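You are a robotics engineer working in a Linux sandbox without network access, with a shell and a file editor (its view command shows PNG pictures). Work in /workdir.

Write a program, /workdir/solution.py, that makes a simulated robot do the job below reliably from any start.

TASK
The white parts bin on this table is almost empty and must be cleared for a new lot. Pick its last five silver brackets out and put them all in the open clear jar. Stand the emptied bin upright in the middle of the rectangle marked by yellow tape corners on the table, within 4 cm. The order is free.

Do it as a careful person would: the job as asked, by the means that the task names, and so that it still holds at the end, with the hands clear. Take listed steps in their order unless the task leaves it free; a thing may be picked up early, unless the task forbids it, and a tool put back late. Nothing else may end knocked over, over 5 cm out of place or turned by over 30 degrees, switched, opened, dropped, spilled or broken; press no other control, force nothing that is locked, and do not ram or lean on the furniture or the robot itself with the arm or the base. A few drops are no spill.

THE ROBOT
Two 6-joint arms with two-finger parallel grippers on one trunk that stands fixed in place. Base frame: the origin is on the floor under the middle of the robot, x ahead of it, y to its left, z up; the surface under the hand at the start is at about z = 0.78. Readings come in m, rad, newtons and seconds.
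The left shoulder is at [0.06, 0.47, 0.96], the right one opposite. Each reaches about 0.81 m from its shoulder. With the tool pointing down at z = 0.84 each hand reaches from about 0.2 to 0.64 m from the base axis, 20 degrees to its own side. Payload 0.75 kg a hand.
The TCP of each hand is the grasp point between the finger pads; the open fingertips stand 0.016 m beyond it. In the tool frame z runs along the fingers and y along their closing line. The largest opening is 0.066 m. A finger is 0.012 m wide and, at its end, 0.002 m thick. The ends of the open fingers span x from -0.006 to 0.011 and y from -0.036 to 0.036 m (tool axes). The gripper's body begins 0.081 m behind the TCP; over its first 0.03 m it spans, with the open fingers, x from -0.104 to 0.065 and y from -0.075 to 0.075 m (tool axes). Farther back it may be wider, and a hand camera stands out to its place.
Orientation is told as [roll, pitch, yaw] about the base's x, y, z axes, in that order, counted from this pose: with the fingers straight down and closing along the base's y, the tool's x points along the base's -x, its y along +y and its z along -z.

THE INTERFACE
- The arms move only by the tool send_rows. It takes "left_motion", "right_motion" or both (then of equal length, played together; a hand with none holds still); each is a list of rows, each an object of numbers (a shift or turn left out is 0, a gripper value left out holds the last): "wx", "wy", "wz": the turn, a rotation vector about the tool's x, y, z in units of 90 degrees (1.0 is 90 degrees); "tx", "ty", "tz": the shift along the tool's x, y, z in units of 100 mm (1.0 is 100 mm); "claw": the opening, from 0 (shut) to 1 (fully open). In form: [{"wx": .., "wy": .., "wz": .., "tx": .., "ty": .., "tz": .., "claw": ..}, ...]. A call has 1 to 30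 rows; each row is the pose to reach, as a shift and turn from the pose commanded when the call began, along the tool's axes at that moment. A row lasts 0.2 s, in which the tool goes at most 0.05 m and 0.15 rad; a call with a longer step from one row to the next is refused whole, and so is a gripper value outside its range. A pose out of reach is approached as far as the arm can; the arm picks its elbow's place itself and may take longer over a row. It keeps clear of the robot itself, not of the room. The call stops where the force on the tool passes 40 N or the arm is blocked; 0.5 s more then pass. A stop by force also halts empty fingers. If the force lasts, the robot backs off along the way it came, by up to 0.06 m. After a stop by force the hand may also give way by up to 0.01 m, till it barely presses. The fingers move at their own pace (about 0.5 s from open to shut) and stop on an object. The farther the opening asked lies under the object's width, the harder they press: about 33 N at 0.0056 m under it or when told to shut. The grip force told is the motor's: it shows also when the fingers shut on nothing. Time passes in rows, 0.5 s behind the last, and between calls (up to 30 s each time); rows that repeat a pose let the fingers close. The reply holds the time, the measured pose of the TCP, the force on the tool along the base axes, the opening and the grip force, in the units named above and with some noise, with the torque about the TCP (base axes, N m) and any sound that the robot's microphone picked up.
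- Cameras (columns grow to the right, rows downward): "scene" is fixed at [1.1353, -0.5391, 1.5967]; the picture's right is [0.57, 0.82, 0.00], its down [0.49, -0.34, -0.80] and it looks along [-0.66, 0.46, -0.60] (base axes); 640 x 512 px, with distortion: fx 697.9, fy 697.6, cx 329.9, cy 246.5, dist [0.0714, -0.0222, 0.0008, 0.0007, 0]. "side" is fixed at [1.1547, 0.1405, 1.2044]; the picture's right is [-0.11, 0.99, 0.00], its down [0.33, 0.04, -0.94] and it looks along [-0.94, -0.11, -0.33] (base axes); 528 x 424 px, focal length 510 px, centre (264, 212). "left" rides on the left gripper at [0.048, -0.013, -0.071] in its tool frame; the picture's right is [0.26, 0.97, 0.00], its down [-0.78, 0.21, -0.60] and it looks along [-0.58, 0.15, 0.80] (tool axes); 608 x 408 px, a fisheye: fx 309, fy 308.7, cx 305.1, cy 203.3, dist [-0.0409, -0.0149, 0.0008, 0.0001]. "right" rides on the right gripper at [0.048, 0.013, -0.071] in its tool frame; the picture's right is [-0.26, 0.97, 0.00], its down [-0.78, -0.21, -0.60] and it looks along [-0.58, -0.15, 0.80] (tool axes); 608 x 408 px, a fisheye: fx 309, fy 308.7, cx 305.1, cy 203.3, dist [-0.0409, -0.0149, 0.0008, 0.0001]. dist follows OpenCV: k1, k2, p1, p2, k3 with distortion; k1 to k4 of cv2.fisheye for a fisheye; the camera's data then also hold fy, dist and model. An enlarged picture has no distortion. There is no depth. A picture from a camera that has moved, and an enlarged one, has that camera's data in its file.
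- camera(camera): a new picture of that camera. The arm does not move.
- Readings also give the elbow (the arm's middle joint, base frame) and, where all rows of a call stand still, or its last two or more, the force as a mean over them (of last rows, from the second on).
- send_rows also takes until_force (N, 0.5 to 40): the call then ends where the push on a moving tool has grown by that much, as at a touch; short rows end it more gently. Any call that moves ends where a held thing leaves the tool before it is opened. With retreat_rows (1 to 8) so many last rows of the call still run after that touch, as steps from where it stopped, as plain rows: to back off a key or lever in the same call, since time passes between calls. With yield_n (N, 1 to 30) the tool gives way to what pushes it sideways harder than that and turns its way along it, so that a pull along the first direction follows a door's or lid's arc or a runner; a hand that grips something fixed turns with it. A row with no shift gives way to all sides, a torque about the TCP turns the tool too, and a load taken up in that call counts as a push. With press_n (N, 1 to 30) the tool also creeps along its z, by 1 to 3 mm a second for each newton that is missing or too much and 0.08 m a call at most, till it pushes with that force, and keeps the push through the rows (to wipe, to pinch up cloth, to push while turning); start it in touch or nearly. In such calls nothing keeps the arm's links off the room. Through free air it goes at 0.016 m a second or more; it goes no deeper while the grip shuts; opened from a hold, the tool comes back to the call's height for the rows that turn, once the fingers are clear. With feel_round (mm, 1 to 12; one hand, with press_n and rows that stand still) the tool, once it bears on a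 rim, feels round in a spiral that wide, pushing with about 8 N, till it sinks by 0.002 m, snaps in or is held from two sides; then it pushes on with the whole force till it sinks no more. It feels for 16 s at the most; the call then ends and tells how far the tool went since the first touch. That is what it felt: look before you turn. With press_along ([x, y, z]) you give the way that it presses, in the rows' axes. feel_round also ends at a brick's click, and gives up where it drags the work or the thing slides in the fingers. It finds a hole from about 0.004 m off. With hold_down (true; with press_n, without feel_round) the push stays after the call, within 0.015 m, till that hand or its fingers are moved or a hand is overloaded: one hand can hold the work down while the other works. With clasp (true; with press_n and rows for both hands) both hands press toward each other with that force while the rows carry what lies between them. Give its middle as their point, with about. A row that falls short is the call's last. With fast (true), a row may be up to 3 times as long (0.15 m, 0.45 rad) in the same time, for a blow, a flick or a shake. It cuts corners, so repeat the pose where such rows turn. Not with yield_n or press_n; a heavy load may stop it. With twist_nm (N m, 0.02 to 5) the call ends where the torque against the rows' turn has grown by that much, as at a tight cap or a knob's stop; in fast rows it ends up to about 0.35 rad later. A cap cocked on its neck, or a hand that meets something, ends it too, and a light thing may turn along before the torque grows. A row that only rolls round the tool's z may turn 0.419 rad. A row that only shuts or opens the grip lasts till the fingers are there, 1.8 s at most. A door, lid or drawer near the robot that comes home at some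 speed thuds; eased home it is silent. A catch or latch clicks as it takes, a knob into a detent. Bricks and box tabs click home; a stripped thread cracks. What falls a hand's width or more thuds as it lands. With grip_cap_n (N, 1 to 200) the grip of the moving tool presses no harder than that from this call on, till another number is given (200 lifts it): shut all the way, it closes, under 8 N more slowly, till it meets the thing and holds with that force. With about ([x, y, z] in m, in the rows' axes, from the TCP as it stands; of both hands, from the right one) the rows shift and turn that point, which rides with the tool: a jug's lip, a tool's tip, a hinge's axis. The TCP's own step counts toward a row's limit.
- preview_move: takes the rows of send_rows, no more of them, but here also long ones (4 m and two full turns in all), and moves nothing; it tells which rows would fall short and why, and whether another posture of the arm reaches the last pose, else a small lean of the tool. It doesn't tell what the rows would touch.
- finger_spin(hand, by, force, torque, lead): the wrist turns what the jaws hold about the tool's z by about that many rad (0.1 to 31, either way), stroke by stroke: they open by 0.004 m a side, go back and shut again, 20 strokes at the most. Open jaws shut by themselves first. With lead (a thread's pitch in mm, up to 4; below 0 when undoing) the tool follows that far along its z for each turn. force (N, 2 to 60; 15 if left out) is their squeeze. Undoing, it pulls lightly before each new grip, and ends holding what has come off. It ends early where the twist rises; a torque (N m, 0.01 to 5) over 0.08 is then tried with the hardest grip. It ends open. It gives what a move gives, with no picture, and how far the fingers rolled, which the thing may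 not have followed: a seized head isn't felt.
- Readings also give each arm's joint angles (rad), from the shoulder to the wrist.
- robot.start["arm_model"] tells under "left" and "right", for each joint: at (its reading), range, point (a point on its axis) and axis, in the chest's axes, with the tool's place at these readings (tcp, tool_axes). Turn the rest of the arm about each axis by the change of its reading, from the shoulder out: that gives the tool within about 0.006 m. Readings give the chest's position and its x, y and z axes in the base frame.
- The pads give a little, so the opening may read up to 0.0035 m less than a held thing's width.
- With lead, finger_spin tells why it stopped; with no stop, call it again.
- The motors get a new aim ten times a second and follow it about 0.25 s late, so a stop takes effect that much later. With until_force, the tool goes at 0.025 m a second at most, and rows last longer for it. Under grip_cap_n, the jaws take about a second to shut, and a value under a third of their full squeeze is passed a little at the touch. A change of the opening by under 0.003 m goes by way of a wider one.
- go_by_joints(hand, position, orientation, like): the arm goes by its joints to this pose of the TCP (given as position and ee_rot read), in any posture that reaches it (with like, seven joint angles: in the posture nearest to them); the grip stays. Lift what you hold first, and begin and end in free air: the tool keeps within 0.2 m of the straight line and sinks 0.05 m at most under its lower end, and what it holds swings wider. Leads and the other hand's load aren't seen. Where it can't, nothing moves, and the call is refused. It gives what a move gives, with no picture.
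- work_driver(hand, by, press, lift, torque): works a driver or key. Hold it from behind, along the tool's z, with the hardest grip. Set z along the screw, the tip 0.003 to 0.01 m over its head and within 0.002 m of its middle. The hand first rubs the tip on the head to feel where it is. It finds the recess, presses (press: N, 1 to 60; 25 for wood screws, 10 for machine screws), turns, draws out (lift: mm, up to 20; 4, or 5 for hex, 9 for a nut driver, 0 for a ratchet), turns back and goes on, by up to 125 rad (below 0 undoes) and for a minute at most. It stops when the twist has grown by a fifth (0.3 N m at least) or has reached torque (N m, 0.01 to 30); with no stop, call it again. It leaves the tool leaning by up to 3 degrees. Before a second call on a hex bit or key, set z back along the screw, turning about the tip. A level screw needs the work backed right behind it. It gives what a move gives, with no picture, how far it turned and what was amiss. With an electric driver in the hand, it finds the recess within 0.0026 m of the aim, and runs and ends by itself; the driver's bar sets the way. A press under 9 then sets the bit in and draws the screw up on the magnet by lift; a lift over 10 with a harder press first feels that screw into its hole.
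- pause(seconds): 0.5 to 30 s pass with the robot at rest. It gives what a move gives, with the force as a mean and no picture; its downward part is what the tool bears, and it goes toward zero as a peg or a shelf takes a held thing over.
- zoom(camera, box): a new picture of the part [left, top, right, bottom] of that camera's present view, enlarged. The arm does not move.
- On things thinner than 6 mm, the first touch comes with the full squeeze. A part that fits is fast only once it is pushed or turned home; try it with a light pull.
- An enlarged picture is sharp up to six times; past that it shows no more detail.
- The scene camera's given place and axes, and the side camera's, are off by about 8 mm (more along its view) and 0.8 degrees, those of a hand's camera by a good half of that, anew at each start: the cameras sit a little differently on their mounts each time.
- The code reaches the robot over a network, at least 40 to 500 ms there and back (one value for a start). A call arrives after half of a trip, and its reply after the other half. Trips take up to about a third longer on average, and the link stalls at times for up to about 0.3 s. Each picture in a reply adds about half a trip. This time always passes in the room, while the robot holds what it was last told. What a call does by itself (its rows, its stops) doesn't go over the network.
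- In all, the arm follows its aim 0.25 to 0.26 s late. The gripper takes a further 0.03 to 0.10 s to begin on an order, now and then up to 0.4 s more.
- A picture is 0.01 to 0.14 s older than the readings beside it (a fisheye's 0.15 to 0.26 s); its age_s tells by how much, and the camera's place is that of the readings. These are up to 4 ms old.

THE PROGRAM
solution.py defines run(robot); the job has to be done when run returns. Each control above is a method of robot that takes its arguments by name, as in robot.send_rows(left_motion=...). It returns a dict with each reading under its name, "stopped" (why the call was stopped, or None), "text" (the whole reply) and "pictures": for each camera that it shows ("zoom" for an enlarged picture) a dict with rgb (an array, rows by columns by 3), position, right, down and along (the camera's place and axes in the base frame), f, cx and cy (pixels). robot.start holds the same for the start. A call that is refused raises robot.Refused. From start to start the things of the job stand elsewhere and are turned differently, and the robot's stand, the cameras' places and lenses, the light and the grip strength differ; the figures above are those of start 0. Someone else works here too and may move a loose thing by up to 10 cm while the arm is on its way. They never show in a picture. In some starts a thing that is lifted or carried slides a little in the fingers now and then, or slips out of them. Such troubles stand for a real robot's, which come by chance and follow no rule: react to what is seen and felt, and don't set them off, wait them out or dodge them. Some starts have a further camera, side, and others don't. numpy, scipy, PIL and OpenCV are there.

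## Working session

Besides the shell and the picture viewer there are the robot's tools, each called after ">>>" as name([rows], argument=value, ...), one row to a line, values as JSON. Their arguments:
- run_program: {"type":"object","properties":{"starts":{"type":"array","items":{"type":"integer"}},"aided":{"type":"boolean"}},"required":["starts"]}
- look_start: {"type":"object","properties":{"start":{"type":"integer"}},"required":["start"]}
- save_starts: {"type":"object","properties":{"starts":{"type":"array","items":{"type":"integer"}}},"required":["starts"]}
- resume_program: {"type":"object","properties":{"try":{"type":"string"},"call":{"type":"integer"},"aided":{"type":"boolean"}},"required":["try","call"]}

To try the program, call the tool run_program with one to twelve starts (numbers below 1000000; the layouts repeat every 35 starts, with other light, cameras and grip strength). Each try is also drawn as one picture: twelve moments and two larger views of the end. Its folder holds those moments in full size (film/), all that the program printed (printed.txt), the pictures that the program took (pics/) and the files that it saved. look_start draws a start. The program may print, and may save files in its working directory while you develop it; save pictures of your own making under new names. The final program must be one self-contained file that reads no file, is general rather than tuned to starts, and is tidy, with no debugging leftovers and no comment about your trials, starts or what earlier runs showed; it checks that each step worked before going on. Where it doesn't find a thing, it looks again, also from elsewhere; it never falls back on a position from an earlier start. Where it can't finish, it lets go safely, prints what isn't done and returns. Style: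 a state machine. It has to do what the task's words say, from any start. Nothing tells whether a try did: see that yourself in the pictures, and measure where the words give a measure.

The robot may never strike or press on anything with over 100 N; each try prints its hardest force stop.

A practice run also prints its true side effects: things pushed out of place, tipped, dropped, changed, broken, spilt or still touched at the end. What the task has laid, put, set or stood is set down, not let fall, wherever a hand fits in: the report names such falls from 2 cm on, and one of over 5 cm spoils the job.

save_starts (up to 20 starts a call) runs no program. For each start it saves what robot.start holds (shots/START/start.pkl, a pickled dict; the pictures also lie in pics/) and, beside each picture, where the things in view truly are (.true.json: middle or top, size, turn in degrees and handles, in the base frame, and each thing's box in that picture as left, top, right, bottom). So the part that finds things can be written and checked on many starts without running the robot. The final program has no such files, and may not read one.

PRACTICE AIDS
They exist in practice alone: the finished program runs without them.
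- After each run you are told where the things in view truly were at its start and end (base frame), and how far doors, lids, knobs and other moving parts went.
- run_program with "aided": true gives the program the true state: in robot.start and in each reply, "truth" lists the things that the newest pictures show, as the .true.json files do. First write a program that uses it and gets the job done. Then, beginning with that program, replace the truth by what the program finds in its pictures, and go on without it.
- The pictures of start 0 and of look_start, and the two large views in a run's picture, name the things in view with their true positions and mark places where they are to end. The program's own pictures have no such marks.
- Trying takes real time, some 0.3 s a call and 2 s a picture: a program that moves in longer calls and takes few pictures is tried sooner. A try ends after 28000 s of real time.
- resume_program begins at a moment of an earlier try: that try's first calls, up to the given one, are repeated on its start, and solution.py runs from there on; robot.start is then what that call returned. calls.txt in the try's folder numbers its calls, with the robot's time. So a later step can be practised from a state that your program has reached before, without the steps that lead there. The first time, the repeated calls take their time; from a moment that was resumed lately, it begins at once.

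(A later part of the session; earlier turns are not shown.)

>>> run_program(starts=[1001,2502,13003,54004,105005,256006,400007,555008,700009,812010,900011,999012], aided=true)

```text
start 1001: the program ran to its end; ended at 179 s after 137 calls; force stops 0; side effects: none; picture: runs/018_start1001/film.png
truly, at the start (base frame, m): steel bracket middle [0.398, 0.05, 0.824], turned 0.0 degrees; sample jar middle [0.4, -0.08, 0.821], turned 2.0 degrees; steel bracket middle [0.398, 0.077, 0.824], turned 0.0 degrees; steel bracket middle [0.398, 0.023, 0.824], turned 0.0 degrees; steel bracket middle [0.442, 0.068, 0.824], turned 0.0 degrees; steel bracket middle [0.442, 0.032, 0.824], turned 0.0 degrees; white parts bin middle [0.42, 0.05, 0.813], turned -90.0 degrees; yellow tape marks top [0.578, -0.03, 0.78], turned -90.0 degrees; jar lid middle [0.4, -0.2, 0.787], turned -90.0 degrees; rusty bracket middle [0.65, 0.265, 0.784], turned -127.0 degrees
truly, at the end (base frame, m): sample jar middle [0.395, -0.082, 0.821], turned 0.0 degrees; steel bracket middle [0.401, -0.055, 0.791], turned -26.0 degrees; steel bracket middle [0.384, -0.07, 0.797], turned -98.0 degrees; steel bracket middle [0.405, -0.091, 0.791], turned -70.0 degrees; white parts bin middle [0.557, -0.04, 0.813], turned -91.0 degrees; rusty bracket middle [0.65, 0.265, 0.784], turned -127.0 degrees; jar lid middle [0.4, -0.2, 0.787], turned -90.0 degrees; cable tie middle [0.687, -0.178, 0.782], turned 140.0 degrees; pocket tray middle [0.582, 0.43, 0.784], turned -90.0 degrees; lamp head middle [0.665, -0.433, 1.235], turned to 45.0 degrees (shut -30.0, open 45.0); task lamp middle [0.646, -0.488, 0.982], turned -90.0 degrees; pass tray middle [0.7, 0.465, 0.794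], turned -87.0 degrees
truly, parts that move: lamp head turns from -30 (shut) to 45 (open) degrees: 45 at the start, 45 to 45 on the way, 45 at the end; lamp button slides from 0 (shut) to 2 (open) mm: -0 at the start, -0 to -0 on the way, -0 at the end; left cupboard right door turns from 0 (shut) to 100 (open) degrees: 0 at the start, 0 to 0 on the way, 0 at the end
visits {'prepare': 1, 'survey': 1, 'choose_bracket': 6, 'approach': 5, 'pick': 5, 'carry': 5, 'release': 5, 'search_table': 1, 'plan_push': 3, 'push': 2, 'finish': 1}

start 2502: the program ran to its end; ended at 184 s after 136 calls; force stops 0; side effects: none; picture: runs/018_start2502/film.png
truly, at the start (base frame, m): steel bracket middle [0.398, 0.05, 0.824], turned 0.0 degrees; sample jar middle [0.404, -0.099, 0.821], turned -122.0 degrees; steel bracket middle [0.398, 0.077, 0.824], turned 0.0 degrees; steel bracket middle [0.398, 0.023, 0.824], turned 0.0 degrees; steel bracket middle [0.442, 0.068, 0.824], turned 0.0 degrees; steel bracket middle [0.442, 0.032, 0.824], turned 0.0 degrees; white parts bin middle [0.42, 0.05, 0.813], turned -90.0 degrees; yellow tape marks top [0.578, -0.03, 0.78], turned -90.0 degrees; jar lid middle [0.4, -0.2, 0.787], turned -90.0 degrees; rusty bracket middle [0.65, 0.265, 0.784], turned -127.0 degrees; pocket tray middle [0.582, 0.43, 0.784], turned -90.0 degrees; black bracket middle [0.705, 0.315, 0.784], turned -65.0 degrees
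truly, at the end (base frame, m): steel bracket middle [0.415, -0.11, 0.789], turned 1.0 degrees; sample jar middle [0.405, -0.099, 0.821], turned -121.0 degrees; steel bracket middle [0.398, -0.091, 0.789], turned -21.0 degrees; steel bracket middle [0.421, -0.098, 0.79], turned -57.0 degrees; steel bracket middle [0.41, -0.102, 0.797], turned -52.0 degrees; steel bracket middle [0.414, -0.101, 0.794], turned -51.0 degrees; white parts bin middle [0.557, -0.031, 0.813], turned -90.0 degrees; yellow tape marks top [0.578, -0.03, 0.78], turned -90.0 degrees; rusty bracket middle [0.65, 0.265, 0.784], turned -127.0 degrees; jar lid middle [0.4, -0.2, 0.787], turned -90.0 degrees; black bracket middle [0.705, 0.315, 0.784], turned -65.0 degrees; cable tie middle [0.687, -0.178, 0.782], turned 140.0 degrees; pocket tray middle [0.582, 0.43, 0.784], turned -90.0 degrees; lamp head middle [0.665, -0.433, 1.235], turned to 45.0 degrees (shut -30.0, open 45.0); task lamp middle [0.646, -0.488, 0.982], turned -90.0 degrees
truly, parts that move: lamp head turns from -30 (shut) to 45 (open) degrees: 45 at the start, 45 to 45 on the way, 45 at the end; lamp button slides from 0 (shut) to 2 (open) mm: -0 at the start, -0 to -0 on the way, -0 at the end; left cupboard right door turns from 0 (shut) to 100 (open) degrees: 0 at the start, 0 to 0 on the way, 0 at the end
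visits {'prepare': 1, 'survey': 1, 'choose_bracket': 6, 'approach': 5, 'pick': 5, 'carry': 5, 'release': 5, 'search_table': 1, 'plan_push': 3, 'push': 2, 'finish': 1}

start 13003: the program ran to its end; ended at 185 s after 139 calls; force stops 0; side effects: none; picture: runs/018_start13003/film.png
truly, at the start (base frame, m): steel bracket middle [0.398, 0.05, 0.824], turned 0.0 degrees; sample jar middle [0.399, -0.085, 0.821], turned -123.0 degrees; steel bracket middle [0.398, 0.077, 0.824], turned 0.0 degrees; steel bracket middle [0.398, 0.023, 0.824], turned 0.0 degrees; steel bracket middle [0.442, 0.068, 0.824], turned 0.0 degrees; steel bracket middle [0.442, 0.032, 0.824], turned 0.0 degrees; white parts bin middle [0.42, 0.05, 0.813], turned -90.0 degrees; yellow tape marks top [0.578, -0.03, 0.78], turned -90.0 degrees; jar lid middle [0.4, -0.2, 0.787], turned -90.0 degrees; rusty bracket middle [0.65, 0.265, 0.784], turned -127.0 degrees; pocket tray middle [0.582, 0.43, 0.784], turned -90.0 degrees; black bracket middle [0.705, 0.315, 0.784], turned -65.0 degrees
truly, at the end (base frame, m): steel bracket middle [0.402, -0.09, 0.792], turned -52.0 degrees; sample jar middle [0.399, -0.085, 0.821], turned -123.0 degrees; steel bracket middle [0.407, -0.093, 0.788], turned -54.0 degrees; steel bracket middle [0.397, -0.081, 0.794], turned -60.0 degrees; steel bracket middle [0.383, -0.061, 0.801], turned 129.0 degrees; steel bracket middle [0.406, -0.09, 0.79], turned -53.0 degrees; white parts bin middle [0.558, -0.026, 0.813], turned -90.0 degrees; yellow tape marks top [0.578, -0.03, 0.78], turned -90.0 degrees; rusty bracket middle [0.65, 0.265, 0.784], turned -127.0 degrees; black bracket middle [0.705, 0.315, 0.784], turned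 -65.0 degrees; jar lid middle [0.4, -0.2, 0.787], turned -90.0 degrees; cable tie middle [0.687, -0.178, 0.782], turned 140.0 degrees; pocket tray middle [0.582, 0.43, 0.784], turned -90.0 degrees; lamp head middle [0.665, -0.433, 1.235], turned to 45.0 degrees (shut -30.0, open 45.0); pass tray middle [0.7, 0.465, 0.794], turned -87.0 degrees; task lamp middle [0.646, -0.488, 0.982], turned -90.0 degrees
truly, parts that move: lamp button slides from 0 (shut) to 2 (open) mm: -0 at the start, -0 to -0 on the way, -0 at the end; lamp head turns from -30 (shut) to 45 (open) degrees: 45 at the start, 45 to 45 on the way, 45 at the end; left cupboard right door turns from 0 (shut) to 100 (open) degrees: 0 at the start, 0 to 0 on the way, 0 at the end; index button slides from 0 (shut) to 3 (open) mm: -0 at the start, -0 to -0 on the way, -0 at the end
visits {'prepare': 1, 'survey': 1, 'choose_bracket': 6, 'approach': 5, 'pick': 5, 'carry': 5, 'release': 5, 'search_table': 1, 'plan_push': 3, 'push': 2, 'finish': 1}

start 54004: the program ran to its end; ended at 169 s after 141 calls; force stops 0; side effects: none; picture: runs/018_start54004/film.png
truly, at the start (base frame, m): steel bracket middle [0.398, 0.05, 0.824], turned 0.0 degrees; sample jar middle [0.395, -0.102, 0.821], turned 39.0 degrees; steel bracket middle [0.398, 0.077, 0.824], turned 0.0 degrees; steel bracket middle [0.398, 0.023, 0.824], turned 0.0 degrees; steel bracket middle [0.442, 0.068, 0.824], turned 0.0 degrees; steel bracket middle [0.442, 0.032, 0.824], turned 0.0 degrees; white parts bin middle [0.42, 0.05, 0.813], turned -90.0 degrees; yellow tape marks top [0.578, -0.03, 0.78], turned -90.0 degrees; jar lid middle [0.4, -0.2, 0.787], turned -90.0 degrees
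truly, at the end (base frame, m): sample jar middle [0.395, -0.1, 0.821], turned 38.0 degrees; steel bracket middle [0.392, -0.079, 0.788], turned 10.0 degrees; steel bracket middle [0.398, -0.105, 0.792], turned -61.0 degrees; steel bracket middle [0.412, -0.09, 0.788], turned -54.0 degrees; white parts bin middle [0.558, -0.024, 0.813], turned -89.0 degrees; rusty bracket middle [0.65, 0.265, 0.784], turned -127.0 degrees; jar lid middle [0.4, -0.2, 0.787], turned -90.0 degrees; cable tie middle [0.687, -0.178, 0.782], turned 140.0 degrees; pocket tray middle [0.582, 0.43, 0.784], turned -90.0 degrees; lamp head middle [0.665, -0.433, 1.235], turned to 45.0 degrees (shut -30.0, open 45.0); task lamp middle [0.646, -0.488, 0.982], turned -90.0 degrees
truly, parts that move: lamp head turns from -30 (shut) to 45 (open) degrees: 45 at the start, 45 to 45 on the way, 45 at the end; lamp button slides from 0 (shut) to 2 (open) mm: -0 at the start, -0 to -0 on the way, -0 at the end; left cupboard right door turns from 0 (shut) to 100 (open) degrees: 0 at the start, 0 to 0 on the way, 0 at the end; index button slides from 0 (shut) to 3 (open) mm: -0 at the start, -0 to -0 on the way, -0 at the end
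visits {'prepare': 1, 'survey': 1, 'choose_bracket': 6, 'approach': 5, 'pick': 5, 'carry': 5, 'release': 5, 'search_table': 1, 'plan_push': 3, 'push': 2, 'finish': 1}

start 105005: the program ran to its end; ended at 179 s after 149 calls; force stops 0; side effects: none; picture: runs/018_start105005/film.png
truly, at the start (base frame, m): steel bracket middle [0.398, 0.1, 0.824], turned 0.0 degrees; sample jar middle [0.405, -0.031, 0.821], turned 67.0 degrees; steel bracket middle [0.398, 0.127, 0.824], turned 0.0 degrees; steel bracket middle [0.398, 0.073, 0.824], turned 0.0 degrees; steel bracket middle [0.442, 0.118, 0.824], turned 0.0 degrees; steel bracket middle [0.442, 0.082, 0.824], turned 0.0 degrees; white parts bin middle [0.42, 0.1, 0.813], turned -90.0 degrees; yellow tape marks top [0.578, 0.02, 0.78], turned -90.0 degrees; jar lid middle [0.4, -0.15, 0.787], turned -90.0 degrees; rusty bracket middle [0.65, 0.315, 0.784], turned -127.0 degrees; pocket tray middle [0.582, 0.48, 0.784], turned -90.0 degrees; black bracket middle [0.705, 0.365, 0.784], turned -65.0 degrees
truly, at the end (base frame, m): steel bracket middle [0.396, -0.02, 0.789], turned -54.0 degrees; sample jar middle [0.405, -0.031, 0.821], turned 67.0 degrees; steel bracket middle [0.413, -0.043, 0.796], turned -53.0 degrees; steel bracket middle [0.402, -0.029, 0.794], turned -53.0 degrees; steel bracket middle [0.414, -0.043, 0.793], turned -53.0 degrees; steel bracket middle [0.415, -0.043, 0.789], turned -53.0 degrees; white parts bin middle [0.575, 0.022, 0.813], turned -91.0 degrees; yellow tape marks top [0.578, 0.02, 0.78], turned -90.0 degrees; jar lid middle [0.4, -0.15, 0.787], turned -90.0 degrees; cable tie middle [0.687, -0.128, 0.782], turned 140.0 degrees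; rusty bracket middle [0.65, 0.315, 0.784], turned -127.0 degrees; lamp button middle [0.596, -0.426, 0.802], slid to -0.0 (shut 0.0, open 0.002); lamp head middle [0.665, -0.383, 1.235], turned to 45.0 degrees (shut -30.0, open 45.0); task lamp middle [0.646, -0.438, 0.982], turned -90.0 degrees
truly, parts that move: lamp head turns from -30 (shut) to 45 (open) degrees: 45 at the start, 45 to 45 on the way, 45 at the end; lamp button slides from 0 (shut) to 2 (open) mm: -0 at the start, -0 to -0 on the way, -0 at the end; left cupboard right door turns from 0 (shut) to 100 (open) degrees: 0 at the start, 0 to 0 on the way, 0 at the end; index button slides from 0 (shut) to 3 (open) mm: -0 at the start, -0 to -0 on the way, -0 at the end
  MOVED 57 pick tcp [0.405 0.075 0.838] bin [0.421, 0.096, 0.813] -89/0 d3
visits {'prepare': 1, 'survey': 1, 'choose_bracket': 6, 'approach': 5, 'pick': 5, 'carry': 5, 'release': 5, 'search_table': 1, 'plan_push': 4, 'push': 3, 'finish': 1}

start 256006: the program ran to its end; ended at 192 s after 140 calls; force stops 0; side effects: none; picture: runs/018_start256006/film.png
truly, at the start (base frame, m): steel bracket middle [0.408, 0.067, 0.824], turned -2.0 degrees; sample jar middle [0.406, -0.08, 0.821], turned 109.0 degrees; steel bracket middle [0.409, 0.094, 0.824], turned -2.0 degrees; steel bracket middle [0.407, 0.04, 0.824], turned -2.0 degrees; steel bracket middle [0.453, 0.083, 0.824], turned -2.0 degrees; steel bracket middle [0.451, 0.047, 0.824], turned -2.0 degrees; white parts bin middle [0.43, 0.066, 0.813], turned -92.0 degrees; yellow tape marks top [0.578, -0.03, 0.78], turned -90.0 degrees; jar lid middle [0.4, -0.2, 0.787], turned -90.0 degrees
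truly, at the end (base frame, m): steel bracket middle [0.383, -0.094, 0.792], turned -52.0 degrees; sample jar middle [0.394, -0.084, 0.821], turned 111.0 degrees; steel bracket middle [0.393, -0.069, 0.789], turned 97.0 degrees; steel bracket middle [0.389, -0.106, 0.79], turned -9.0 degrees; steel bracket middle [0.397, -0.093, 0.788], turned 30.0 degrees; steel bracket middle [0.401, -0.093, 0.799], turned -74.0 degrees; white parts bin middle [0.557, -0.035, 0.813], turned -92.0 degrees; yellow tape marks top [0.578, -0.03, 0.78], turned -90.0 degrees; rusty bracket middle [0.65, 0.265, 0.784], turned -127.0 degrees; jar lid middle [0.4, -0.2, 0.787], turned -90.0 degrees; black bracket middle [0.705, 0.315, 0.784], turned -65.0 degrees; cable tie middle [0.687, -0.178, 0.782], turned 140.0 degrees; yellow zinc bracket middle [0.785, 0.32, 0.784], turned -20.0 degrees; pocket tray middle [0.582, 0.43, 0.784], turned -90.0 degrees; lamp head middle [0.665, -0.433, 1.235], turned to 45.0 degrees (shut -30.0, open 45.0); pass tray middle [0.7, 0.465, 0.794], turned -87.0 degrees
truly, parts that move: lamp head turns from -30 (shut) to 45 (open) degrees: 45 at the start, 45 to 45 on the way, 45 at the end; left cupboard right door turns from 0 (shut) to 100 (open) degrees: 0 at the start, 0 to 0 on the way, 0 at the end
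  MOVED 69 release tcp [ 0.398 -0.082  0.874] jar [0.402, -0.082, 0.821] 110/0 d4
  MOVED 89 release tcp [ 0.394 -0.085  0.874] jar [0.399, -0.084, 0.821] 111/0 d3
visits {'prepare': 1, 'survey': 1, 'choose_bracket': 6, 'approach': 5, 'pick': 5, 'carry': 5, 'release': 5, 'search_table': 1, 'plan_push': 3, 'push': 2, 'finish': 1}

start 400007: the program ran to its end; ended at 198 s after 148 calls; force stops 0; side effects: none; picture: runs/018_start400007/film.png
truly, at the start (base frame, m): steel bracket middle [0.398, 0.05, 0.824], turned 0.0 degrees; sample jar middle [0.403, -0.09, 0.821], turned -87.0 degrees; steel bracket middle [0.398, 0.077, 0.824], turned 0.0 degrees; steel bracket middle [0.398, 0.023, 0.824], turned 0.0 degrees; steel bracket middle [0.442, 0.068, 0.824], turned 0.0 degrees; steel bracket middle [0.442, 0.032, 0.824], turned 0.0 degrees; white parts bin middle [0.42, 0.05, 0.813], turned -90.0 degrees; yellow tape marks top [0.578, -0.03, 0.78], turned -90.0 degrees; jar lid middle [0.4, -0.2, 0.787], turned -90.0 degrees; rusty bracket middle [0.65, 0.265, 0.784], turned -127.0 degrees; pocket tray middle [0.582, 0.43, 0.784], turned -90.0 degrees
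truly, at the end (base frame, m): steel bracket middle [0.404, -0.102, 0.789], turned -60.0 degrees; sample jar middle [0.396, -0.09, 0.821], turned -84.0 degrees; steel bracket middle [0.383, -0.101, 0.789], turned 100.0 degrees; steel bracket middle [0.394, -0.079, 0.789], turned -60.0 degrees; steel bracket middle [0.403, -0.101, 0.791], turned -60.0 degrees; steel bracket middle [0.398, -0.1, 0.794], turned -78.0 degrees; white parts bin middle [0.563, -0.036, 0.813], turned -91.0 degrees; yellow tape marks top [0.578, -0.03, 0.78], turned -90.0 degrees; jar lid middle [0.4, -0.2, 0.787], turned -90.0 degrees; cable tie middle [0.687, -0.178, 0.782], turned 140.0 degrees; rusty bracket middle [0.65, 0.265, 0.784], turned -127.0 degrees; lamp button middle [0.596, -0.476, 0.802], slid to -0.0 (shut 0.0, open 0.002); lamp head middle [0.665, -0.433, 1.235], turned to 45.0 degrees (shut -30.0, open 45.0); black bracket middle [0.705, 0.315, 0.784], turned -65.0 degrees; task lamp middle [0.646, -0.488, 0.982], turned -90.0 degrees
truly, parts that move: lamp head turns from -30 (shut) to 45 (open) degrees: 45 at the start, 45 to 45 on the way, 45 at the end; lamp button slides from 0 (shut) to 2 (open) mm: -0 at the start, -0 to -0 on the way, -0 at the end; left cupboard right door turns from 0 (shut) to 100 (open) degrees: 0 at the start, 0 to 0 on the way, 0 at the end
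  MOVED 49 release tcp [ 0.4   -0.086  0.873] jar [0.4, -0.09, 0.821] -86/0 d3
visits {'prepare': 1, 'survey': 1, 'choose_bracket': 6, 'approach': 5, 'pick': 5, 'carry': 5, 'release': 5, 'search_table': 1, 'plan_push': 4, 'push': 3, 'finish': 1}

start 555008: the program ran to its end; ended at 189 s after 136 calls; force stops 0; side effects: none; picture: runs/018_start555008/film.png
truly, at the start (base frame, m): steel bracket middle [0.398, 0.05, 0.824], turned 0.0 degrees; sample jar middle [0.402, -0.083, 0.821], turned 4.0 degrees; steel bracket middle [0.398, 0.077, 0.824], turned 0.0 degrees; steel bracket middle [0.398, 0.023, 0.824], turned 0.0 degrees; steel bracket middle [0.442, 0.068, 0.824], turned 0.0 degrees; steel bracket middle [0.442, 0.032, 0.824], turned 0.0 degrees; white parts bin middle [0.42, 0.05, 0.813], turned -90.0 degrees; yellow tape marks top [0.578, -0.03, 0.78], turned -90.0 degrees; jar lid middle [0.4, -0.2, 0.787], turned -90.0 degrees; rusty bracket middle [0.65, 0.265, 0.784], turned -127.0 degrees
truly, at the end (base frame, m): steel bracket middle [0.406, -0.088, 0.79], turned -61.0 degrees; sample jar middle [0.4, -0.08, 0.821], turned 4.0 degrees; steel bracket middle [0.406, -0.091, 0.788], turned -61.0 degrees; steel bracket middle [0.397, -0.073, 0.792], turned -61.0 degrees; steel bracket middle [0.383, -0.08, 0.788], turned -61.0 degrees; steel bracket middle [0.407, -0.094, 0.799], turned -54.0 degrees; white parts bin middle [0.558, -0.026, 0.813], turned -89.0 degrees; yellow tape marks top [0.578, -0.03, 0.78], turned -90.0 degrees; rusty bracket middle [0.65, 0.265, 0.784], turned -127.0 degrees; jar lid middle [0.4, -0.2, 0.787], turned -90.0 degrees; black bracket middle [0.705, 0.315, 0.784], turned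 -65.0 degrees; cable tie middle [0.687, -0.178, 0.782], turned 140.0 degrees; pocket tray middle [0.582, 0.43, 0.784], turned -90.0 degrees; lamp head middle [0.665, -0.433, 1.235], turned to 45.0 degrees (shut -30.0, open 45.0); task lamp middle [0.646, -0.488, 0.982], turned -90.0 degrees; pass tray middle [0.7, 0.465, 0.794], turned -87.0 degrees
truly, parts that move: lamp head turns from -30 (shut) to 45 (open) degrees: 45 at the start, 45 to 45 on the way, 45 at the end; lamp button slides from 0 (shut) to 2 (open) mm: -0 at the start, -0 to -0 on the way, -0 at the end; left cupboard right door turns from 0 (shut) to 100 (open) degrees: 0 at the start, 0 to 0 on the way, 0 at the end
visits {'prepare': 1, 'survey': 1, 'choose_bracket': 6, 'approach': 5, 'pick': 5, 'carry': 5, 'release': 5, 'search_table': 1, 'plan_push': 3, 'push': 2, 'finish': 1}

start 700009: the program ran to its end; ended at 174 s after 144 calls; force stops 0; side effects: none; picture: runs/018_start700009/film.png
truly, at the start (base frame, m): steel bracket middle [0.398, 0.05, 0.824], turned 0.0 degrees; sample jar middle [0.401, -0.095, 0.821], turned 134.0 degrees; steel bracket middle [0.398, 0.077, 0.824], turned 0.0 degrees; steel bracket middle [0.398, 0.023, 0.824], turned 0.0 degrees; steel bracket middle [0.442, 0.068, 0.824], turned 0.0 degrees; steel bracket middle [0.442, 0.032, 0.824], turned 0.0 degrees; white parts bin middle [0.42, 0.05, 0.813], turned -90.0 degrees; yellow tape marks top [0.578, -0.03, 0.78], turned -90.0 degrees; jar lid middle [0.4, -0.2, 0.787], turned -90.0 degrees; rusty bracket middle [0.65, 0.265, 0.784], turned -127.0 degrees
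truly, at the end (base frame, m): steel bracket middle [0.386, -0.106, 0.788], turned -48.0 degrees; sample jar middle [0.401, -0.092, 0.821], turned 135.0 degrees; steel bracket middle [0.397, -0.083, 0.788], turned 39.0 degrees; steel bracket middle [0.409, -0.104, 0.791], turned -58.0 degrees; steel bracket middle [0.408, -0.103, 0.794], turned -60.0 degrees; white parts bin middle [0.561, -0.018, 0.813], turned -89.0 degrees; yellow tape marks top [0.578, -0.03, 0.78], turned -90.0 degrees; rusty bracket middle [0.65, 0.265, 0.784], turned -127.0 degrees; black bracket middle [0.705, 0.315, 0.784], turned -65.0 degrees; jar lid middle [0.4, -0.2, 0.787], turned -90.0 degrees; cable tie middle [0.687, -0.178, 0.782], turned 140.0 degrees; yellow zinc bracket middle [0.785, 0.32, 0.784], turned -20.0 degrees; pocket tray middle [0.582, 0.43, 0.784], turned -90.0 degrees; lamp head middle [0.665, -0.433, 1.235], turned to 45.0 degrees (shut -30.0, open 45.0); pass tray middle [0.7, 0.465, 0.794], turned -87.0 degrees; index button middle [0.858, 0.324, 1.116], slid to -0.0 (shut 0.0, open 0.003)
truly, parts that move: lamp head turns from -30 (shut) to 45 (open) degrees: 45 at the start, 45 to 45 on the way, 45 at the end; lamp button slides from 0 (shut) to 2 (open) mm: -0 at the start, -0 to -0 on the way, -0 at the end; left cupboard right door turns from 0 (shut) to 100 (open) degrees: 0 at the start, 0 to 0 on the way, 0 at the end; index button slides from 0 (shut) to 3 (open) mm: -0 at the start, -0 to -0 on the way, -0 at the end
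visits {'prepare': 1, 'survey': 1, 'choose_bracket': 6, 'approach': 5, 'pick': 5, 'carry': 5, 'release': 5, 'search_table': 1, 'plan_push': 3, 'push': 2, 'finish': 1}

start 812010: the program ran to its end; ended at 194 s after 139 calls; force stops 0; side effects: none; picture: runs/018_start812010/film.png
truly, at the start (base frame, m): steel bracket middle [0.398, 0.1, 0.824], turned 0.0 degrees; sample jar middle [0.407, -0.032, 0.821], turned 103.0 degrees; steel bracket middle [0.398, 0.127, 0.824], turned 0.0 degrees; steel bracket middle [0.398, 0.073, 0.824], turned 0.0 degrees; steel bracket middle [0.442, 0.118, 0.824], turned 0.0 degrees; steel bracket middle [0.442, 0.082, 0.824], turned 0.0 degrees; white parts bin middle [0.42, 0.1, 0.813], turned -90.0 degrees; yellow tape marks top [0.578, 0.02, 0.78], turned -90.0 degrees; jar lid middle [0.4, -0.15, 0.787], turned -90.0 degrees
truly, at the end (base frame, m): steel bracket middle [0.409, -0.034, 0.794], turned -54.0 degrees; sample jar middle [0.407, -0.032, 0.821], turned 103.0 degrees; steel bracket middle [0.395, -0.017, 0.791], turned 7.0 degrees; steel bracket middle [0.411, -0.035, 0.792], turned -52.0 degrees; steel bracket middle [0.413, -0.04, 0.79], turned -57.0 degrees; steel bracket middle [0.413, -0.043, 0.788], turned -56.0 degrees; white parts bin middle [0.557, 0.02, 0.813], turned -90.0 degrees; rusty bracket middle [0.65, 0.315, 0.784], turned -127.0 degrees; cable tie middle [0.687, -0.128, 0.782], turned 140.0 degrees; jar lid middle [0.4, -0.15, 0.787], turned -90.0 degrees; pocket tray middle [0.582, 0.48, 0.784], turned -90.0 degrees; lamp head middle [0.665, -0.383, 1.235], turned to 45.0 degrees (shut -30.0, open 45.0); task lamp middle [0.646, -0.438, 0.982], turned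 -90.0 degrees
truly, parts that move: lamp head turns from -30 (shut) to 45 (open) degrees: 45 at the start, 45 to 45 on the way, 45 at the end; left cupboard right door turns from 0 (shut) to 100 (open) degrees: 0 at the start, 0 to 0 on the way, 0 at the end; index button slides from 0 (shut) to 3 (open) mm: -0 at the start, -0 to -0 on the way, -0 at the end
visits {'prepare': 1, 'survey': 1, 'choose_bracket': 6, 'approach': 5, 'pick': 5, 'carry': 5, 'release': 5, 'search_table': 1, 'plan_push': 3, 'push': 2, 'finish': 1}

start 900011: the program ran to its end; ended at 193 s after 157 calls; force stops 0; side effects: none; picture: runs/018_start900011/film.png
truly, at the start (base frame, m): steel bracket middle [0.398, 0.05, 0.824], turned 0.0 degrees; sample jar middle [0.4, -0.08, 0.821], turned 2.0 degrees; steel bracket middle [0.398, 0.077, 0.824], turned 0.0 degrees; steel bracket middle [0.398, 0.023, 0.824], turned 0.0 degrees; steel bracket middle [0.442, 0.068, 0.824], turned 0.0 degrees; steel bracket middle [0.442, 0.032, 0.824], turned 0.0 degrees; white parts bin middle [0.42, 0.05, 0.813], turned -90.0 degrees; yellow tape marks top [0.578, -0.03, 0.78], turned -90.0 degrees; jar lid middle [0.4, -0.2, 0.787], turned -90.0 degrees
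truly, at the end (base frame, m): steel bracket middle [0.41, -0.082, 0.788], turned -72.0 degrees; sample jar middle [0.397, -0.078, 0.821], turned 0.0 degrees; steel bracket middle [0.398, -0.084, 0.79], turned -51.0 degrees; steel bracket middle [0.392, -0.084, 0.791], turned -64.0 degrees; steel bracket middle [0.374, -0.078, 0.788], turned -90.0 degrees; steel bracket middle [0.408, -0.074, 0.792], turned -107.0 degrees; white parts bin middle [0.569, -0.039, 0.813], turned -93.0 degrees; jar lid middle [0.4, -0.2, 0.787], turned -90.0 degrees; cable tie middle [0.687, -0.178, 0.782], turned 140.0 degrees; rusty bracket middle [0.65, 0.265, 0.784], turned -127.0 degrees; lamp button middle [0.596, -0.476, 0.802], slid to -0.0 (shut 0.0, open 0.002); black bracket middle [0.705, 0.315, 0.784], turned -65.0 degrees; task lamp middle [0.646, -0.488, 0.982], turned -90.0 degrees
truly, parts that move: lamp head turns from -30 (shut) to 45 (open) degrees: 45 at the start, 45 to 45 on the way, 45 at the end; lamp button slides from 0 (shut) to 2 (open) mm: -0 at the start, -0 to -0 on the way, -0 at the end; left cupboard right door turns from 0 (shut) to 100 (open) degrees: 0 at the start, 0 to 0 on the way, 0 at the end
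visits {'prepare': 1, 'survey': 1, 'choose_bracket': 6, 'approach': 5, 'pick': 5, 'carry': 5, 'release': 5, 'search_table': 1, 'plan_push': 4, 'push': 3, 'finish': 1}

start 999012: the program ran to its end; ended at 177 s after 139 calls; force stops 0; side effects: none; picture: runs/018_start999012/film.png
truly, at the start (base frame, m): steel bracket middle [0.398, 0.1, 0.824], turned 0.0 degrees; sample jar middle [0.399, -0.027, 0.821], turned -78.0 degrees; steel bracket middle [0.398, 0.127, 0.824], turned 0.0 degrees; steel bracket middle [0.398, 0.073, 0.824], turned 0.0 degrees; steel bracket middle [0.442, 0.118, 0.824], turned 0.0 degrees; steel bracket middle [0.442, 0.082, 0.824], turned 0.0 degrees; white parts bin middle [0.42, 0.1, 0.813], turned -90.0 degrees; yellow tape marks top [0.578, 0.02, 0.78], turned -90.0 degrees; jar lid middle [0.4, -0.15, 0.787], turned -90.0 degrees
truly, at the end (base frame, m): sample jar middle [0.399, -0.027, 0.821], turned -78.0 degrees; steel bracket middle [0.395, -0.015, 0.789], turned -56.0 degrees; steel bracket middle [0.407, -0.035, 0.791], turned -58.0 degrees; steel bracket middle [0.403, -0.036, 0.794], turned -62.0 degrees; white parts bin middle [0.56, 0.02, 0.813], turned -89.0 degrees; rusty bracket middle [0.65, 0.315, 0.784], turned -127.0 degrees; black bracket middle [0.705, 0.365, 0.784], turned -65.0 degrees; cable tie middle [0.687, -0.128, 0.782], turned 140.0 degrees; jar lid middle [0.4, -0.15, 0.787], turned -90.0 degrees; yellow zinc bracket middle [0.785, 0.37, 0.784], turned -20.0 degrees; pocket tray middle [0.582, 0.48, 0.784], turned -90.0 degrees; lamp head middle [0.665, -0.383, 1.235], turned to 45.0 degrees (shut -30.0, open 45.0); task lamp middle [0.646, -0.438, 0.982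], turned -90.0 degrees; pass tray middle [0.7, 0.515, 0.794], turned -87.0 degrees
truly, parts that move: lamp button slides from 0 (shut) to 2 (open) mm: -0 at the start, -0 to -0 on the way, -0 at the end; lamp head turns from -30 (shut) to 45 (open) degrees: 45 at the start, 45 to 45 on the way, 45 at the end; left cupboard right door turns from 0 (shut) to 100 (open) degrees: 0 at the start, 0 to 0 on the way, 0 at the end
  MOVED 20 pick tcp [0.403 0.128 0.835] bracket [0.399, 0.097, 0.824] 0/0 d3; bracket [0.399, 0.07, 0.824] 0/0 d3; bracket [0.443, 0.114, 0.824] 0/0 d4; bracket [0.443, 0.079, 0.824] 0/0 d3; bin [0.421, 0.096, 0.813] -90/0 d4
visits {'prepare': 1, 'survey': 1, 'choose_bracket': 6, 'approach': 5, 'pick': 5, 'carry': 5, 'release': 5, 'search_table': 1, 'plan_push': 3, 'push': 2, 'finish': 1}
```

```bash
cd /workdir; for d in runs/018_*; do echo "$d: $(grep -A1 'mouth miss' $d/trace.txt | grep ' jar ' | grep -v mouth | sed 's/ *jar //' | tr '\n' ' ')"; echo "     $(grep handbin $d/trace.txt | tr '\n' ' ')"; done; grep -E 'mouth|release|  jar' runs/018_start256006/trace.txt; sed -n 60,72p runs/018_start256006/calls.txt | cut -c1-150; grep -h skew runs/018_*/trace.txt | cut -c1-60
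```

```text
runs/018_start1001: [0.8, 0.4, -0.0] [47, 53] [1.4, 0.8, -0.8] [43, 47] [1.2, 0.7, -0.4] [42, 47] [0.5, -0.2, -0.5] [46, 52] [1.0, 0.2, -0.2] [43, 47] 
        handbin [-6.8, -1.5, -3.5] [115, 116]    handbin [11.4, -0.6, 0.5] [89, 102] 
runs/018_start105005: [-1.3, -0.7, 0.0] [47, 52] [-1.3, -0.9, 0.1] [47, 52] [-1.1, -0.9, 0.2] [47, 51] [-1.3, -0.9, 0.2] [47, 52] [-1.6, -0.8, 0.3] [47, 51] 
        handbin [3.6, -2.5, 9.4] [104, 112]    handbin [-5.8, -8.8, -4.0] [72, 94]    handbin [3.0, -3.7, 0.5] [87, 121] 
runs/018_start13003: [-0.7, 1.1, 0.3] [43, 44] [-0.8, 0.8, -0.6] [43, 47] [-0.7, 0.6, -0.3] [42, 44] [-0.8, 0.8, -0.3] [43, 43] [-0.9, 0.6, -0.2] [43, 43] 
        handbin [-1.5, -7.1, 6.3] [108, 112]    handbin [-7.4, -20.2, -3.8] [69, 88] 
runs/018_start2502: [-0.9, -0.4, 0.3] [37, 40] [-2.5, 0.5, -0.6] [35, 37] [-1.4, -0.2, -0.6] [36, 38] [-1.2, -0.5, -1.3] [38, 39] [-1.0, -0.3, -0.9] [36, 37] 
        handbin [3.3, 2.6, 3.5] [118, 119]    handbin [1.6, -3.5, -0.8] [79, 91] 
runs/018_start256006: [0.5, 1.1, -0.5] [64, 70] [2.1, 1.1, 0.1] [48, 54] [1.7, 1.7, -0.4] [44, 52] [2.5, 1.4, -1.5] [46, 54] [2.5, 1.7, -1.8] [45, 55] 
        handbin [-6.6, -3.1, -3.4] [102, 120]    handbin [1.5, 6.9, 7.2] [78, 104] 
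runs/018_start400007: [1.2, 0.1, -3.2] [47, 56] [3.6, -1.4, -3.8] [41, 49] [1.0, 0.2, -3.1] [45, 53] [1.8, -0.1, -3.5] [45, 54] [0.8, -0.0, -1.5] [42, 50] 
        handbin [2.2, 6.5, -0.2] [118, 118]    handbin [12.8, 6.1, 6.6] [100, 116]    handbin [8.9, 7.0, 8.2] [106, 113] 
runs/018_start54004: [-0.9, 0.1, -0.4] [53, 67] [-0.5, 1.1, -2.3] [39, 52] [-4.4, 2.7, 2.1] [43, 49] [0.1, 0.8, -2.9] [42, 54] [-0.0, 0.6, -2.8] [44, 57] 
        handbin [3.9, -4.5, 4.0] [113, 114]    handbin [-9.6, -5.3, -2.0] [82, 91] 
runs/018_start555008: [-1.3, 0.4, 1.2] [36, 44] [-1.6, 0.5, 0.3] [41, 48] [-1.1, 0.4, 0.8] [42, 47] [-1.0, 0.3, 0.2] [40, 45] [-0.8, 0.9, -1.7] [40, 44] 
        handbin [2.4, -7.7, 5.7] [112, 112]    handbin [-7.2, -6.3, -1.1] [80, 89] 
runs/018_start700009: [1.1, 0.0, -4.8] [40, 56] [1.6, -0.1, -5.1] [41, 56] [0.6, 0.4, -4.8] [41, 56] [-0.4, 0.7, -0.3] [37, 45] [0.0, 0.8, -1.1] [43, 53] 
        handbin [1.2, -9.2, 4.5] [116, 116]    handbin [-9.1, -5.8, -0.9] [77, 92] 
runs/018_start812010: [-0.6, 0.3, -0.4] [43, 49] [-0.5, 0.1, -0.2] [41, 45] [-0.1, -0.2, -0.1] [40, 43] [-0.6, -0.0, 0.1] [40, 45] [-0.7, 0.2, 0.2] [39, 43] 
        handbin [-3.9, 1.3, 2.6] [103, 115]    handbin [2.5, -11.5, -3.8] [78, 104] 
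runs/018_start900011: [0.7, 0.2, -0.2] [54, 64] [1.2, 0.9, -1.0] [47, 57] [2.2, 0.7, -2.9] [44, 55] [1.6, 0.5, -2.8] [43, 56] [1.4, 0.6, -0.6] [44, 54] 
        handbin [-8.8, -1.3, -5.7] [101, 118]    handbin [10.1, 8.0, 6.0] [84, 106]    handbin [2.9, 2.1, 7.9] [86, 119] 
runs/018_start999012: [-0.8, 0.0, 0.3] [45, 49] [-0.5, 0.1, 0.3] [46, 51] [-0.7, 0.1, 0.1] [46, 50] [-0.9, -0.3, 0.4] [44, 48] [-1.1, 0.2, -0.5] [42, 49] 
        handbin [-2.6, 1.2, -3.7] [114, 115]    handbin [-2.0, -5.1, -6.6] [84, 98] 
   jar [-5.9, 3.9, 5.9] [56, 56]
25 release t 33.9 left hand [ 0.4122 -0.0921  0.8949] w 0.0136 F 8
   mouth miss [2.0, -3.8, 15.1] pitch 0.54 true held-jar [[-1.0, -6.0, 9.0]]
   jar [0.5, 1.1, -0.5] [64, 70]
   jar [0.5, 0.6, -0.7] [63, 63]
44 release t 61.3 left hand [ 0.4047 -0.0885  0.9001] w 0.0138 F 8
   mouth miss [-0.3, -0.1, 2.7] pitch 0.54 true held-jar [[-3.0, -3.0, -3.0]]
   jar [2.1, 1.1, 0.1] [48, 54]
   jar [-1.6, -0.6, 0.6] [60, 60]
64 release t 89.3 left hand [ 0.4057 -0.0878  0.8996] w 0.0137 F 8
   mouth miss [-0.5, -0.6, 0.1] pitch 0.54 true held-jar [[-2.0, -5.0, -8.0]]
   jar [1.7, 1.7, -0.4] [44, 52]
   jar [-3.9, -2.4, -0.0] [60, 60]
83 release t 115.8 left hand [ 0.4044 -0.0881  0.8992] w 0.0133 F 7
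   mouth miss [-1.3, -0.6, 0.0] pitch 0.54 true held-jar [[-4.0, -4.0, -7.0]]
   jar [2.5, 1.4, -1.5] [46, 54]
   jar [-4.4, -1.3, 0.1] [58, 58]
106 release t 145.4 left hand [ 0.4012 -0.0909  0.8999] w 0.0138 F 8
   mouth miss [-0.6, -0.8, 0.6] pitch 0.54 true held-jar [[-3.0, -4.0, -6.0]]
   jar [2.5, 1.7, -1.8] [45, 55]
60 82.8 s send_rows
61 84.1 s send_rows
62 86.0 s send_rows
63 89.3 s send_rows
64 89.5 s camera
65 90.9 s send_rows
66 92.0 s send_rows
67 92.9 s send_rows
68 93.1 s camera
69 94.7 s send_rows
70 96.0 s send_rows
71 97.1 s send_rows
72 99.6 s send_rows
   skew [ 4.3 -0.1 -2.5] table 0.7828 bin [0.4123 0.0395 0.7
   skew [-2.2  0.4  3.7] table 0.78 bin [0.4234 0.1052 0.78 
   skew [-2.6  1.4 -0.1] table 0.7763 bin [0.4261 0.0528 0.7
   skew [-1.7  0.5  3.3] table 0.7795 bin [0.4232 0.0514 0.7
   skew [ 4.6 -0.4 -5.9] table 0.7791 bin [0.4274 0.0586 0.7
   skew [ 2.4 -1.7  1. ] table 0.7815 bin [0.4165 0.0477 0.7
   skew [-3.6  1.7  2.3] table 0.7762 bin [0.4239 0.052  0.7
   skew [-2.8  2.1  1.5] table 0.7776 bin [0.4232 0.0501 0.7
   skew [-1.7  2.   1. ] table 0.7782 bin [0.4228 0.0496 0.7
   skew [-1.   0.6  2.4] table 0.778 bin [0.4223 0.0979 0.77
   skew [ 4.1  0.  -2.3] table 0.7824 bin [0.4147 0.039  0.7
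   skew [-0.9  0.2  4.7] table 0.7772 bin [0.4211 0.0995 0.7
```

```bash
cd /workdir; python3 - <<'E'
import re,glob,numpy as np
S=[];D=[];L=[];M=[];miss=0
for f in sorted(glob.glob('runs/01[3578]_*/trace.txt')):
    t=open(f).read()
    for n,a in re.findall(r"'(scene|side)': array\(\[(.*?)\]",t):
        v=np.array([float(x) for x in a.split(',')]); 
        if not v.any(): print('no offset',f,n); continue
        (S if n=='scene' else D).append(v)
    L+=[[float(x) for x in a.split(',')] for a in re.findall(r"down miss.*?lead \[(.*?)\]",t)]
    M+=[[float(x) for x in a.split(',')] for a in re.findall(r"mouth miss \[(.*?)\]",t)]
for A in (S,D):
    A=np.array(A)*1000; print(len(A),'xy',np.sort(np.hypot(A[:,0],A[:,1]))[-8:].round(),'z',np.sort(abs(A[:,2]))[-5:].round())
L=np.array(L); print('lead z',np.percentile(L[:,2],[0,2,10,50,90,100]),'xy',abs(L[:,:2]).max(0))
M=np.array(M); print('mouth z',np.sort(M[:,2])[-12:],np.sort(M[:,2])[:5],len(M),np.sort(np.hypot(M[:,0],M[:,1]))[-6:])
E
python3 -c "import pyflakes" ; python3 -c "import pycodestyle"; python3 --version
```

```text
no offset runs/015_start12/trace.txt scene
no offset runs/015_start12/trace.txt side
no offset runs/018_start700009/trace.txt scene
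32 xy [15. 18. 19. 19. 20. 23. 23. 24.] z [7. 7. 8. 8. 8.]
33 xy [17. 17. 18. 18. 18. 19. 22. 24.] z [5. 6. 6. 6. 7.]
lead z [-15.4   -12.172 -10.5    -8.     -5.8    -2.8  ] xy [ 6.4 10.9]
mouth z [ 4.6  4.7  4.8  5.4  6.9  7.4  8.   9.6 10.4 14.4 14.8 15.1] [-5.9 -4.3 -4.1 -3.5 -2.7] 170 [3.71214224 3.74833296 3.98246155 4.29418211 5.05371151 5.28015151]
Python 3.13.15Traceback (most recent call last):
  File "<string>", line 1, in <module>
    import pyflakes
ModuleNotFoundError: No module named 'pyflakes'
Traceback (most recent call last):
  File "<string>", line 1, in <module>
    import pycodestyle
ModuleNotFoundError: No module named 'pycodestyle'
```

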